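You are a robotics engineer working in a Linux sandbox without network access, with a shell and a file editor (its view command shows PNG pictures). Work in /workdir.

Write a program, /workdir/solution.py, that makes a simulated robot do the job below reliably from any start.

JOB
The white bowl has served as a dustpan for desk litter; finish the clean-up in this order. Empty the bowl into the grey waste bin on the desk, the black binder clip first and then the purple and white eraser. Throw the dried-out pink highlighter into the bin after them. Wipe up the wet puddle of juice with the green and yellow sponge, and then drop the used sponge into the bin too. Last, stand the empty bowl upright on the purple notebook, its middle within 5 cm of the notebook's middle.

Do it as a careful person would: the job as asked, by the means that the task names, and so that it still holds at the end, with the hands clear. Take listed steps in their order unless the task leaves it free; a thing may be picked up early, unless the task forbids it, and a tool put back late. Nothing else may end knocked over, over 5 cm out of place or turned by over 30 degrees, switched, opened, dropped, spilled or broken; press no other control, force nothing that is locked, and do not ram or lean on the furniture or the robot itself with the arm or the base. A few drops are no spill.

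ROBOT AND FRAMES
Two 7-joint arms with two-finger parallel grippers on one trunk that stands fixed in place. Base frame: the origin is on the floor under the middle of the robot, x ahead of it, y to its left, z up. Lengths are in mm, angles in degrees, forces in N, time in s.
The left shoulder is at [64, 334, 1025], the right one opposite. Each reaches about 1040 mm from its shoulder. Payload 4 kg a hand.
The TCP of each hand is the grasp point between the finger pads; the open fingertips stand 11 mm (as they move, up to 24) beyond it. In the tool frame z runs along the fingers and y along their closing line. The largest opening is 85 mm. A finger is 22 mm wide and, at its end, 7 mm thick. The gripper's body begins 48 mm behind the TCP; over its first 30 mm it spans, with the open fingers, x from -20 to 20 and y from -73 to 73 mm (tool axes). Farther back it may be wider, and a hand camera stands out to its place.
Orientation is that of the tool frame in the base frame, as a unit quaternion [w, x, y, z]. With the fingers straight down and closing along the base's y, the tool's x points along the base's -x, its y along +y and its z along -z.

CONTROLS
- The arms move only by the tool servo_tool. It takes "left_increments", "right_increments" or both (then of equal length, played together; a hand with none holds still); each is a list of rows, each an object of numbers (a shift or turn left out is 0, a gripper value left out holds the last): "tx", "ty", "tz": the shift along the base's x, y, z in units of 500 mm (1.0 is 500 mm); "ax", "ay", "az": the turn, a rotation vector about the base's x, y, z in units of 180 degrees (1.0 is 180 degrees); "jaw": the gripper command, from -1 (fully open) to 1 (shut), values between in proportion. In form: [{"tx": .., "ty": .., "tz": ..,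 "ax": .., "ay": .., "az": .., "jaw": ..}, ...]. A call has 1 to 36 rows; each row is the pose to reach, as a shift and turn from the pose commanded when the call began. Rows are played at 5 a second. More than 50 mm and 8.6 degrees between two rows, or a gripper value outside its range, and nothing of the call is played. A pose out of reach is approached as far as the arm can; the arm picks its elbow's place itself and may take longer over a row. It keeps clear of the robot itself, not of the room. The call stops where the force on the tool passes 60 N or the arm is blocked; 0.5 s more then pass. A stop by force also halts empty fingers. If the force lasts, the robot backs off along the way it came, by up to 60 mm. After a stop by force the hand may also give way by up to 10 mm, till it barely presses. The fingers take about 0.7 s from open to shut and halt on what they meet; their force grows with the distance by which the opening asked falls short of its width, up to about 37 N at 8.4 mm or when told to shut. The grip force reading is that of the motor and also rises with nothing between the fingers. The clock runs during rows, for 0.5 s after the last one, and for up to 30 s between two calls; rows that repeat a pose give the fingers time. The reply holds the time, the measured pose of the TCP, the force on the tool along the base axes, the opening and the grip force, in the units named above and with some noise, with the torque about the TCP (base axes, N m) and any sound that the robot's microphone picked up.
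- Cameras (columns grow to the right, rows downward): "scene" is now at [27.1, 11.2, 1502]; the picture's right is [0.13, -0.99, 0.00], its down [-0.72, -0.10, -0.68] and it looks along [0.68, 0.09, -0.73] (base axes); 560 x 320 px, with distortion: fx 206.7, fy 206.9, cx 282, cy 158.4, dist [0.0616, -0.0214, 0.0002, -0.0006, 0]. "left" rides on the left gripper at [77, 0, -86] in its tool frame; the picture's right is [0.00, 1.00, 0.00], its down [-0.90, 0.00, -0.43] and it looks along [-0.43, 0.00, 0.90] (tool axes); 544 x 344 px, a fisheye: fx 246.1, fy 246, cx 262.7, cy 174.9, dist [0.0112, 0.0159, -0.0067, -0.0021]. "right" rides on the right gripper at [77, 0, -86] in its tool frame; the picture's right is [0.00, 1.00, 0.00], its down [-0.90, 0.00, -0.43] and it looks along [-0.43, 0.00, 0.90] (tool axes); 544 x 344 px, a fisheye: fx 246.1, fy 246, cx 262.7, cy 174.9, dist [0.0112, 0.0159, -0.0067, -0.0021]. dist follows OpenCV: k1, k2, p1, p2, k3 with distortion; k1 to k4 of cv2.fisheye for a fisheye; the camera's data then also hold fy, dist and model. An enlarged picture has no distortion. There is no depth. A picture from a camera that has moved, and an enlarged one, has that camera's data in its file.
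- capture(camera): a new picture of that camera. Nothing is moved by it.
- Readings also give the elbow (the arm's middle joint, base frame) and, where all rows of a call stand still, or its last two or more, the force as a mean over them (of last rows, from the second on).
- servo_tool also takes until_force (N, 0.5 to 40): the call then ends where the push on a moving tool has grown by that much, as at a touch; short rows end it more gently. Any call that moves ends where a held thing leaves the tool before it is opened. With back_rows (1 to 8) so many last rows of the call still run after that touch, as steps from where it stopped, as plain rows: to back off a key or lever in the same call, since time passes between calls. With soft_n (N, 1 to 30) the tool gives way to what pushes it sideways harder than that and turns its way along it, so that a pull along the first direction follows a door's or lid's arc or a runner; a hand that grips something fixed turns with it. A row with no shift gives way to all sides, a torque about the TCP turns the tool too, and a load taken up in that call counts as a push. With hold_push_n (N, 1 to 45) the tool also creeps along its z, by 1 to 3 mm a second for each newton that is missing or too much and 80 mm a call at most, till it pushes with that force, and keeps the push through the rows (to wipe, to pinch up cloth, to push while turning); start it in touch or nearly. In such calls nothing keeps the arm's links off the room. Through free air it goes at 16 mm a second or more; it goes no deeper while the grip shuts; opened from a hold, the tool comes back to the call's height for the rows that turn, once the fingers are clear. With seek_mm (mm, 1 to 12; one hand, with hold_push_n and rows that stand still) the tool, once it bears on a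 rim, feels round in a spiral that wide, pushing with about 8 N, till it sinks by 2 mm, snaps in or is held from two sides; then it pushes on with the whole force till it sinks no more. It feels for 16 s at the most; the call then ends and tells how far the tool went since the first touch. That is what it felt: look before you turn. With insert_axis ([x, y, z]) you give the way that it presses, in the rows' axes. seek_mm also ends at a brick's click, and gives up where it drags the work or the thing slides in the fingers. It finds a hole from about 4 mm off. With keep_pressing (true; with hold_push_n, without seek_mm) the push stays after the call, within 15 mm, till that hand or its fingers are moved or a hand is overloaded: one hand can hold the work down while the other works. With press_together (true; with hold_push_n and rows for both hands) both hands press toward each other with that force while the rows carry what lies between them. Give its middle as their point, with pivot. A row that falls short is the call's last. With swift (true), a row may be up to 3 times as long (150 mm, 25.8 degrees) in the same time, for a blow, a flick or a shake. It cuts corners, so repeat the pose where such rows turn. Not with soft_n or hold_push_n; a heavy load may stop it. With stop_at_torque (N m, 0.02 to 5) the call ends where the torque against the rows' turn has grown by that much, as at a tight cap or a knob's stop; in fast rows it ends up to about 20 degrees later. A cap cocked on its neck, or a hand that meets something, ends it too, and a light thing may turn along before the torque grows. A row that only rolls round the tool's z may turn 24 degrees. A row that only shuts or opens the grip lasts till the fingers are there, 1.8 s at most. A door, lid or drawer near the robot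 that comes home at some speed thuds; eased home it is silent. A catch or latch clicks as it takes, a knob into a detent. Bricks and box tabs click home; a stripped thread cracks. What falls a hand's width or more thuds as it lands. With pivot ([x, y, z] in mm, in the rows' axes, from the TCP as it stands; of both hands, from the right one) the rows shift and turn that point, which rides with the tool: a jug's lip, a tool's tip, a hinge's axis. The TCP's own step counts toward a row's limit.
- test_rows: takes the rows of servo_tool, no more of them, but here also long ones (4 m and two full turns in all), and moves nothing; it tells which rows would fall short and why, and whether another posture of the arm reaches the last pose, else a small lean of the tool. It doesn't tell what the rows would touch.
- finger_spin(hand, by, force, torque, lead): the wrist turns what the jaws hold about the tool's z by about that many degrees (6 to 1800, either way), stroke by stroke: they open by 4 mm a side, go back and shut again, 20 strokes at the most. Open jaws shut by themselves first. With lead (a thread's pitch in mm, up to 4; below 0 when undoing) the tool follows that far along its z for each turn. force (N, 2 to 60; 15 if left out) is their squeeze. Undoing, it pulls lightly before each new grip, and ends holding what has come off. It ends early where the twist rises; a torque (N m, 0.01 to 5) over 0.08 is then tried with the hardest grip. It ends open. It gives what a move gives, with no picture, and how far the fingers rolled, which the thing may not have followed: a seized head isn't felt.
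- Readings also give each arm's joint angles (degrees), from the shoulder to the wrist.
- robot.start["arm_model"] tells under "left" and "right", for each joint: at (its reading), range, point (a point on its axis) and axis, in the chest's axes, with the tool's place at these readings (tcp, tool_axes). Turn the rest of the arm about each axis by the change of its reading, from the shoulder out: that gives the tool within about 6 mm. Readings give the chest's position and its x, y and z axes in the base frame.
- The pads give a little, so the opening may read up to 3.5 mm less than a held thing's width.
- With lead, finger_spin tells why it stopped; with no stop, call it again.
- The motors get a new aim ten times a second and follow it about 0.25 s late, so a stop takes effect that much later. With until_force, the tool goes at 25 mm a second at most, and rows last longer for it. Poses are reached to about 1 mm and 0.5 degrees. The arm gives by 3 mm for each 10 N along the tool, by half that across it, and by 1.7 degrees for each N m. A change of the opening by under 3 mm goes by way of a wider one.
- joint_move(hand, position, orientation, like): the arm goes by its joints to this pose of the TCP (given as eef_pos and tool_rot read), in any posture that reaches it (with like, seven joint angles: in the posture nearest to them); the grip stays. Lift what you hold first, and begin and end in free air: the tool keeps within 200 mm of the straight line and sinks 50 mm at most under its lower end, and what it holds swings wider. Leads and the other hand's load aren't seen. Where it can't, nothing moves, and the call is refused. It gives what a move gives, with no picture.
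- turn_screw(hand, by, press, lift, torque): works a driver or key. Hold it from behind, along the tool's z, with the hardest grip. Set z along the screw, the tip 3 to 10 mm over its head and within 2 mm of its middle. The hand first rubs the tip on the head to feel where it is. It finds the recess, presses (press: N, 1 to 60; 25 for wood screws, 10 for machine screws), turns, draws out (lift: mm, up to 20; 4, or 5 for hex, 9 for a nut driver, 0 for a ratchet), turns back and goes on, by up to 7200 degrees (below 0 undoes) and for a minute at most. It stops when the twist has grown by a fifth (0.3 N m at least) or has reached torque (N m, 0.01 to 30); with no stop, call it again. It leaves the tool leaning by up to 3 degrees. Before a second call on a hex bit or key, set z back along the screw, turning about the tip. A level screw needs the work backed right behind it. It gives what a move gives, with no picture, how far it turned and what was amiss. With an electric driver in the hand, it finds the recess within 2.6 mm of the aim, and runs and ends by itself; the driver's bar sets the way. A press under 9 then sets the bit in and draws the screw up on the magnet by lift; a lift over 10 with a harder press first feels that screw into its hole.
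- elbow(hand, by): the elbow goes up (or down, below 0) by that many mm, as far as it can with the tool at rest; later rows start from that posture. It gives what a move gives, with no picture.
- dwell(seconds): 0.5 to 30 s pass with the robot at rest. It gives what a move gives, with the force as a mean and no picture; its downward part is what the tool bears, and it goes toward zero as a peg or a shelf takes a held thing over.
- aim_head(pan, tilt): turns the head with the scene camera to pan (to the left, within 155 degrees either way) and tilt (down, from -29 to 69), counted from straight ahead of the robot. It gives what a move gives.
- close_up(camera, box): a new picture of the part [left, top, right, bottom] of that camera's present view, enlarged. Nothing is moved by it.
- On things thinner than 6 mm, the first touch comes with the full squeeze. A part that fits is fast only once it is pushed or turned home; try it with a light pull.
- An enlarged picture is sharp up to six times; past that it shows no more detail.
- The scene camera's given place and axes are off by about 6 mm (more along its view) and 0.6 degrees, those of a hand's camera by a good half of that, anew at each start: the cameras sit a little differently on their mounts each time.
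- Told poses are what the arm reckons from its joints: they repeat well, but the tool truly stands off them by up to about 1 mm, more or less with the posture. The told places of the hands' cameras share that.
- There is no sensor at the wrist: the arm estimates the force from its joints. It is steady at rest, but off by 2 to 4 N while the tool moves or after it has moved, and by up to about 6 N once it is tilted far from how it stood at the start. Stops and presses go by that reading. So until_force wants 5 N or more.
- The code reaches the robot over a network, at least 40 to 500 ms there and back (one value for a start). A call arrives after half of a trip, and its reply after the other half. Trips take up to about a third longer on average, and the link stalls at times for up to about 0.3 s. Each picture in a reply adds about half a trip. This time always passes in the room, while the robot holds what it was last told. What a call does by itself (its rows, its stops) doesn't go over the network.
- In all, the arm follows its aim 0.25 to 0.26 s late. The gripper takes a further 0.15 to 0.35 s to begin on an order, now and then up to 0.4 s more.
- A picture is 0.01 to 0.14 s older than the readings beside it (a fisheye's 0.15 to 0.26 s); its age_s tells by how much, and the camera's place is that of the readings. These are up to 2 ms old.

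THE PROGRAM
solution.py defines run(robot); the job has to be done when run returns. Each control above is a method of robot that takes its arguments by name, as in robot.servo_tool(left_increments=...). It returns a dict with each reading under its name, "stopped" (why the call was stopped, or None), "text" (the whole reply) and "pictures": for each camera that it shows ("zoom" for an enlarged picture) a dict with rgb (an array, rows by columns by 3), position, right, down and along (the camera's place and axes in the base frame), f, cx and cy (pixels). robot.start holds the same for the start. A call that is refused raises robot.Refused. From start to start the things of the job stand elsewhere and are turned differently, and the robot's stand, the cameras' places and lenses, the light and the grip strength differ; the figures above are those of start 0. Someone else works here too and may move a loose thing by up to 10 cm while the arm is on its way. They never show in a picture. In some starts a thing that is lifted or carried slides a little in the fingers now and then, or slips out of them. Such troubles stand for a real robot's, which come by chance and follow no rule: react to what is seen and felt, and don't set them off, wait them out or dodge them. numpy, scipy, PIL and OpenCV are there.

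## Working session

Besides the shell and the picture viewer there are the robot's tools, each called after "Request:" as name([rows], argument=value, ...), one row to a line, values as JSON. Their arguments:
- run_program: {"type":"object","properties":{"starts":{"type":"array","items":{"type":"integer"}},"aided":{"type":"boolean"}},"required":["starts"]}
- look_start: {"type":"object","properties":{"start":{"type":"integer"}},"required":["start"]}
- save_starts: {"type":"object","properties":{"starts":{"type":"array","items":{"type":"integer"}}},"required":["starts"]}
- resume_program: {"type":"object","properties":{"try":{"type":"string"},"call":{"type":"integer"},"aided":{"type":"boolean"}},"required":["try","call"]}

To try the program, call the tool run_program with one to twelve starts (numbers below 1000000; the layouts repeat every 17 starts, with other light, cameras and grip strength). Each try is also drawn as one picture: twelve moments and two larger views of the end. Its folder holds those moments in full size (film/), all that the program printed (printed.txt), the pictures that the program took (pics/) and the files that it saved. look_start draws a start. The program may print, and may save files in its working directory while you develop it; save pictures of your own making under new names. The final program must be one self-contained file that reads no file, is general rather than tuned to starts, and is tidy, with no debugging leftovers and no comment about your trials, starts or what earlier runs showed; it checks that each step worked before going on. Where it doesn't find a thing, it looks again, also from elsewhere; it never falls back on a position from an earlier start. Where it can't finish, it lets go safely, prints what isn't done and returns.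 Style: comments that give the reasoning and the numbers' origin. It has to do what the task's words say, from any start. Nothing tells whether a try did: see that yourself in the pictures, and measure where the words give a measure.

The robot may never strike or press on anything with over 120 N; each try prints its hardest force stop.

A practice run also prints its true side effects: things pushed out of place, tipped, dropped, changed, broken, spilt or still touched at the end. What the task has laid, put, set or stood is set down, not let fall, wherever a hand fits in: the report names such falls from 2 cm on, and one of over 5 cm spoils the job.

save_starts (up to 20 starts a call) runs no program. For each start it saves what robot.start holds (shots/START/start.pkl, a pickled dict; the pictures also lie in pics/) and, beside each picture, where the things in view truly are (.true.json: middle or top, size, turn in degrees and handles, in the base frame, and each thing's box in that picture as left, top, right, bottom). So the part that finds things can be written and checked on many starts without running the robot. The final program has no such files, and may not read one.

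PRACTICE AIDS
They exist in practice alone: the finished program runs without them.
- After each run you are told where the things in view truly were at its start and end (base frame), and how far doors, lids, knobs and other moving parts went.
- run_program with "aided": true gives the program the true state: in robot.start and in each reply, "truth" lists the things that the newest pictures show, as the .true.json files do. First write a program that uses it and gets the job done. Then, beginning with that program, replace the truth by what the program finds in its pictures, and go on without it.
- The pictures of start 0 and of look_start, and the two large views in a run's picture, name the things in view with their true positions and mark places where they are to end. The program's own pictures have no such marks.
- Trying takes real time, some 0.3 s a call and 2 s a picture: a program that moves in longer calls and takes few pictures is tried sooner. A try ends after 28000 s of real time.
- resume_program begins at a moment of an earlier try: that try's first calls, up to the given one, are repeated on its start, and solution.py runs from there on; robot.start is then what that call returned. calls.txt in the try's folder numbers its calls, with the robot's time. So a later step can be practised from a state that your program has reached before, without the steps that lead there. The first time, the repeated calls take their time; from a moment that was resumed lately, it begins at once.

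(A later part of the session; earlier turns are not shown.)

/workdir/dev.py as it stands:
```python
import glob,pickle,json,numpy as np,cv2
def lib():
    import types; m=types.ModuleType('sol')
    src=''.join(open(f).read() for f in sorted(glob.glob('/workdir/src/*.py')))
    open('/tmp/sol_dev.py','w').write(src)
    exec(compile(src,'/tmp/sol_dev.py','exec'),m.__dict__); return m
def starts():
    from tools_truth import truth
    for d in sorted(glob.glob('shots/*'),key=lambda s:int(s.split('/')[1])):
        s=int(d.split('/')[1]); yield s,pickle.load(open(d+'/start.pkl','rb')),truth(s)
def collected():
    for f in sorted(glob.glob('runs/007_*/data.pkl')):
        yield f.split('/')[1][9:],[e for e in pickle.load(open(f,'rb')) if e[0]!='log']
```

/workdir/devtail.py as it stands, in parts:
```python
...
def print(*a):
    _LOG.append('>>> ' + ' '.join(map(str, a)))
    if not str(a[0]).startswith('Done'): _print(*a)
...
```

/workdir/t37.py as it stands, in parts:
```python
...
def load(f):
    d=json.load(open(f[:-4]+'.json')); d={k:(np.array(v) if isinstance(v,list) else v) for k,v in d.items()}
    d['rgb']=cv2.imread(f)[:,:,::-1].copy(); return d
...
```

View /workdir/view/a.png

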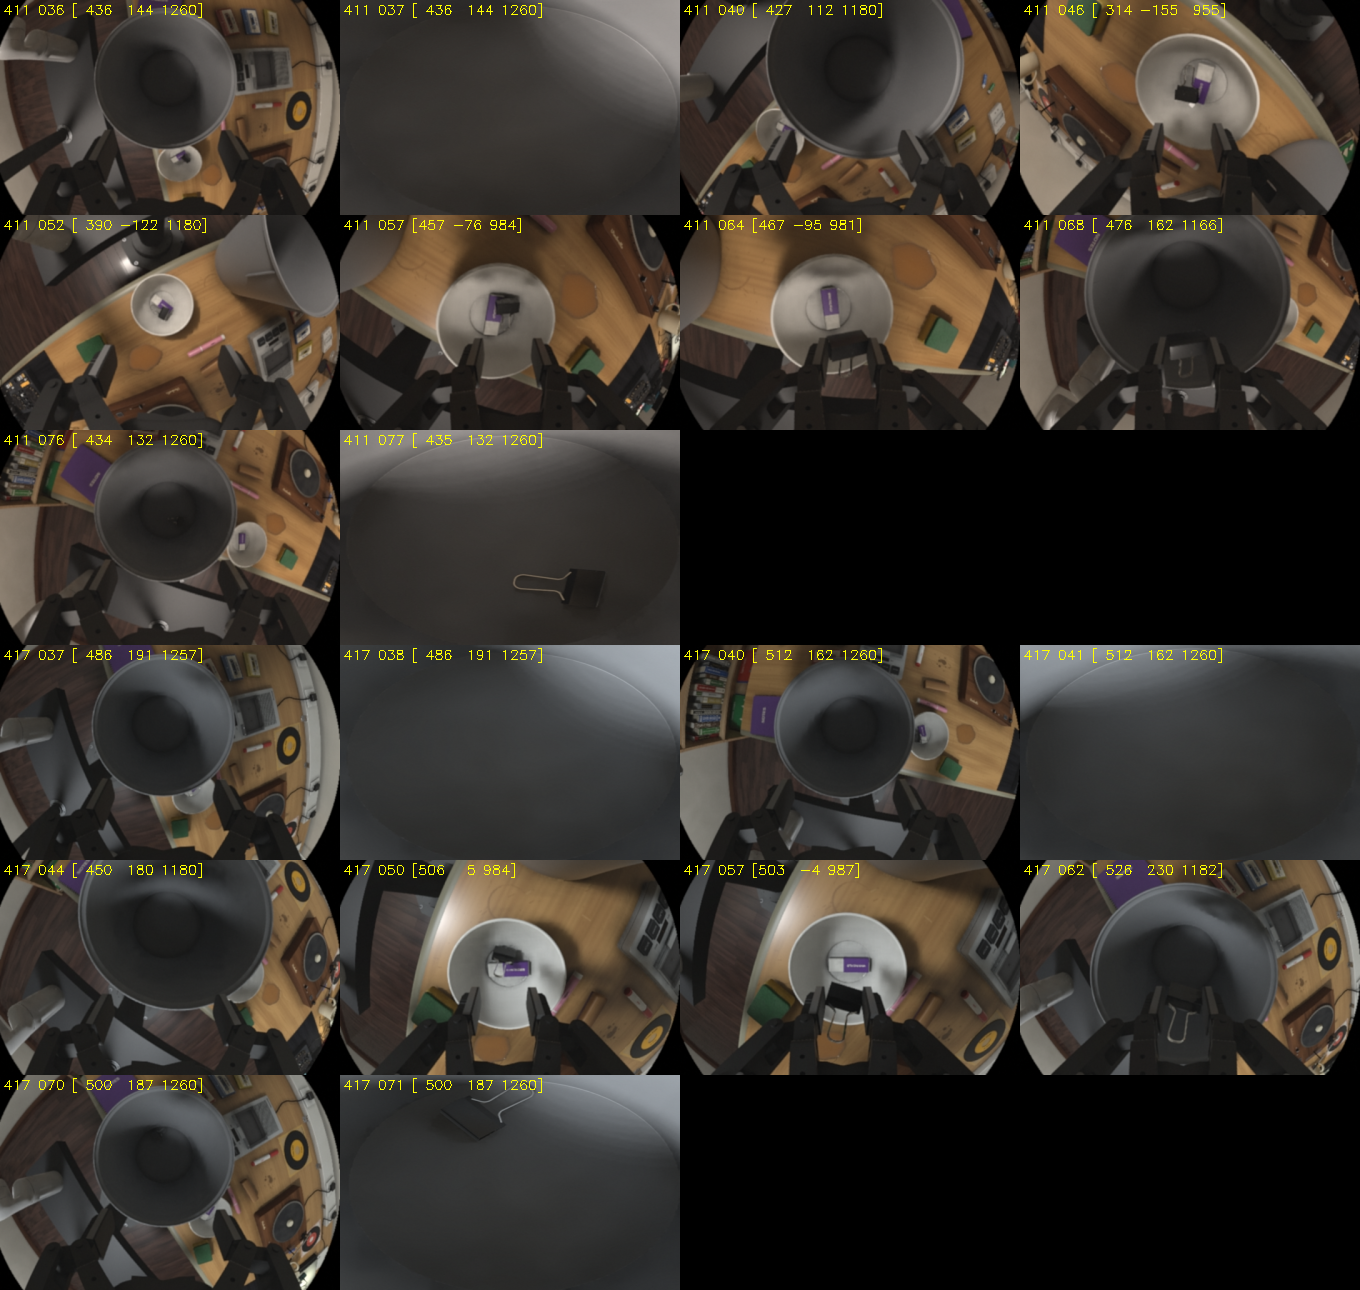

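```bash
cd /workdir; python3 t37.py 'runs/039_*' runs/039_start409 runs/039_start417 | tail -n 30 | awk '/runs/{print;next}{printf "%s z%s %s %s %s; ", $1,$4,$6,$7,$8}'; echo; cp view/a.png view/b.png; cat > t39.py <<'EOF'
import glob,json,sys,cv2,numpy as np
tiles=[]
def crop(f,t):
    c=cv2.imread(f)[75:215,193:333].astype(float); c=np.clip(c*255/np.percentile(c,99.7),0,255).astype(np.uint8)
    a=cv2.resize(c,(165,165),interpolation=cv2.INTER_CUBIC); cv2.putText(a,t,(3,14),0,.5,(0,255,255)); return a
for d in sorted(glob.glob(sys.argv[1])):
    R=sorted(glob.glob(d+'/pics/*_right.png')); Z=sorted(glob.glob(d+'/pics/*_zoom.png'))[-1]
    L=[f for f in R if f.split('/')[-1]>Z.split('/')[-1] and json.load(open(f[:-4]+'.json'))['position'][2]>1240]
    tiles.append(np.hstack([crop(L[0],d[-3:]),crop(R[-1],'end')]))
top=np.vstack([np.hstack(tiles[i:i+4]) for i in range(0,12,4)])
b=cv2.imread('view/b.png'); b=cv2.resize(b,(1320,600),interpolation=cv2.INTER_AREA)
cv2.imwrite('view/a.png',np.vstack([top,b]))
EOF
python3 t39.py 'runs/039_*'; md5sum solution.py runs/039_start420/solution.py; python3 -c "
import numpy as np
B=[(580,403,581,415),(562,358,564,368),(593,485,600,489),(453,440,470,455),(570,394,574,396),(633,517,636,517),(601,403,607,408),(582,474,590,475),(633,460,636,465),(543,431,549,450),(524,417,529,426),(542,400,550,412),(538,465,542,472),(504,396,517,408),(451,469,461,463),(525,408,525,410),(473,393,483,407),(574,406,581,415),(560,359,564,368),(592,491,600,489),(472,444,470,455),(575,396,574,396),(635,520,636,517),(601,416,607,408)]
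B=np.array(B); print(len(B), np.hypot(*(B[:,:2]-B[:,2:]).T).max())"
```

```text
014_right.png z1163 [ 688. -132.]; 018_right.png z1162 [ 689. -139.]; 021_right.png z1260 [ 689. -142.]; 032_right.png z971 [ 688. -139.]; 037_right.png z1166 [596. 718.] 90; 068_right.png z1260 [ 688. -154.]; 072_right.png z964 [ 688. -138.]; 079_right.png z1180 [660. -53.] 90; 084_right.png z953 [663. -50.] 90; runs/039_start417
000_right.png z1324 [446. 555.] 4; 005_right.png z1324 [446. 554.] 3; 007_right.png z1162 [638. -89.] 90; 010_right.png z1163 [639. -89.] 90; 012_right.png z1162 [639. -88.] 90; 016_right.png z1162 [640. -88.] 90; 019_right.png z1260 [640. -90.] 90; 023_right.png z980 [639. -87.] 90; 037_right.png z1257 [ 323. -204.]; 040_right.png z1260 [640. -90.] 90; 050_right.png z984 [642. -73.] 91; 057_right.png z987 [643. -76.] 90; 070_right.png z1260 [638. -88.] 90; 075_right.png z972 [638. -88.] 90; 083_right.png z1182 [ 638. -107.]; 091_right.png z1261 [639. -90.] 90; 094_right.png z965 [639. -88.] 90; 100_right.png z1180 [654. 11.] 90; 104_right.png z964 [652. 8.] 90; 119_right.png z1261 [ 323. -206.]; 
355828d3ecefec3d6d0a0df2500b211c  solution.py
355828d3ecefec3d6d0a0df2500b211c  runs/039_start420/solution.py
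24 22.67156809750927
```

View /workdir/view/a.png

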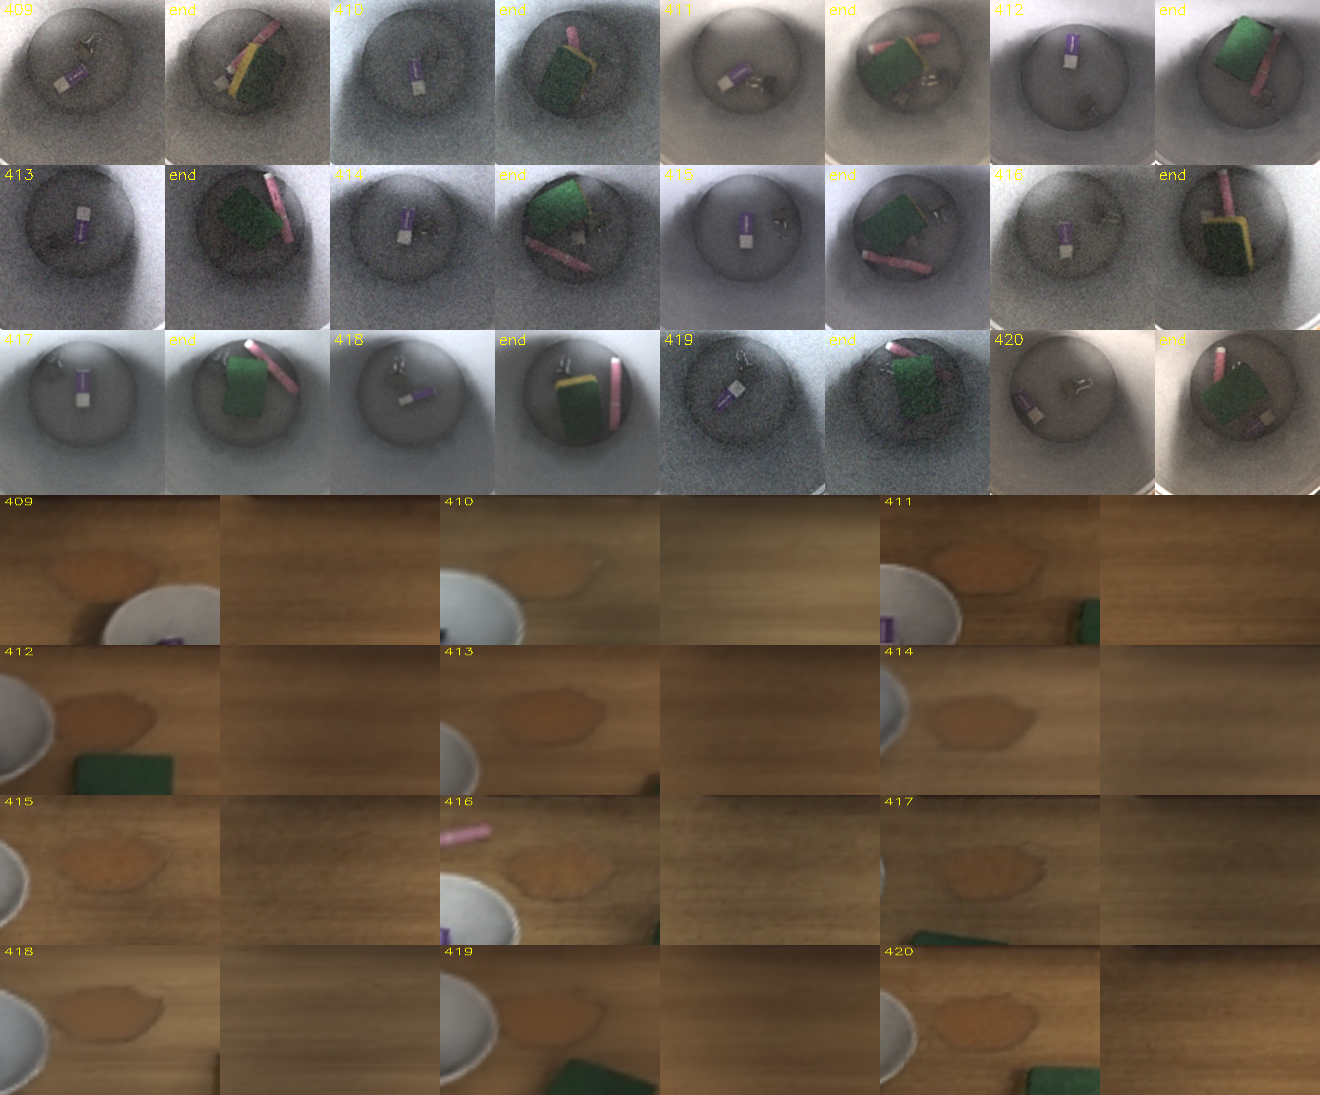

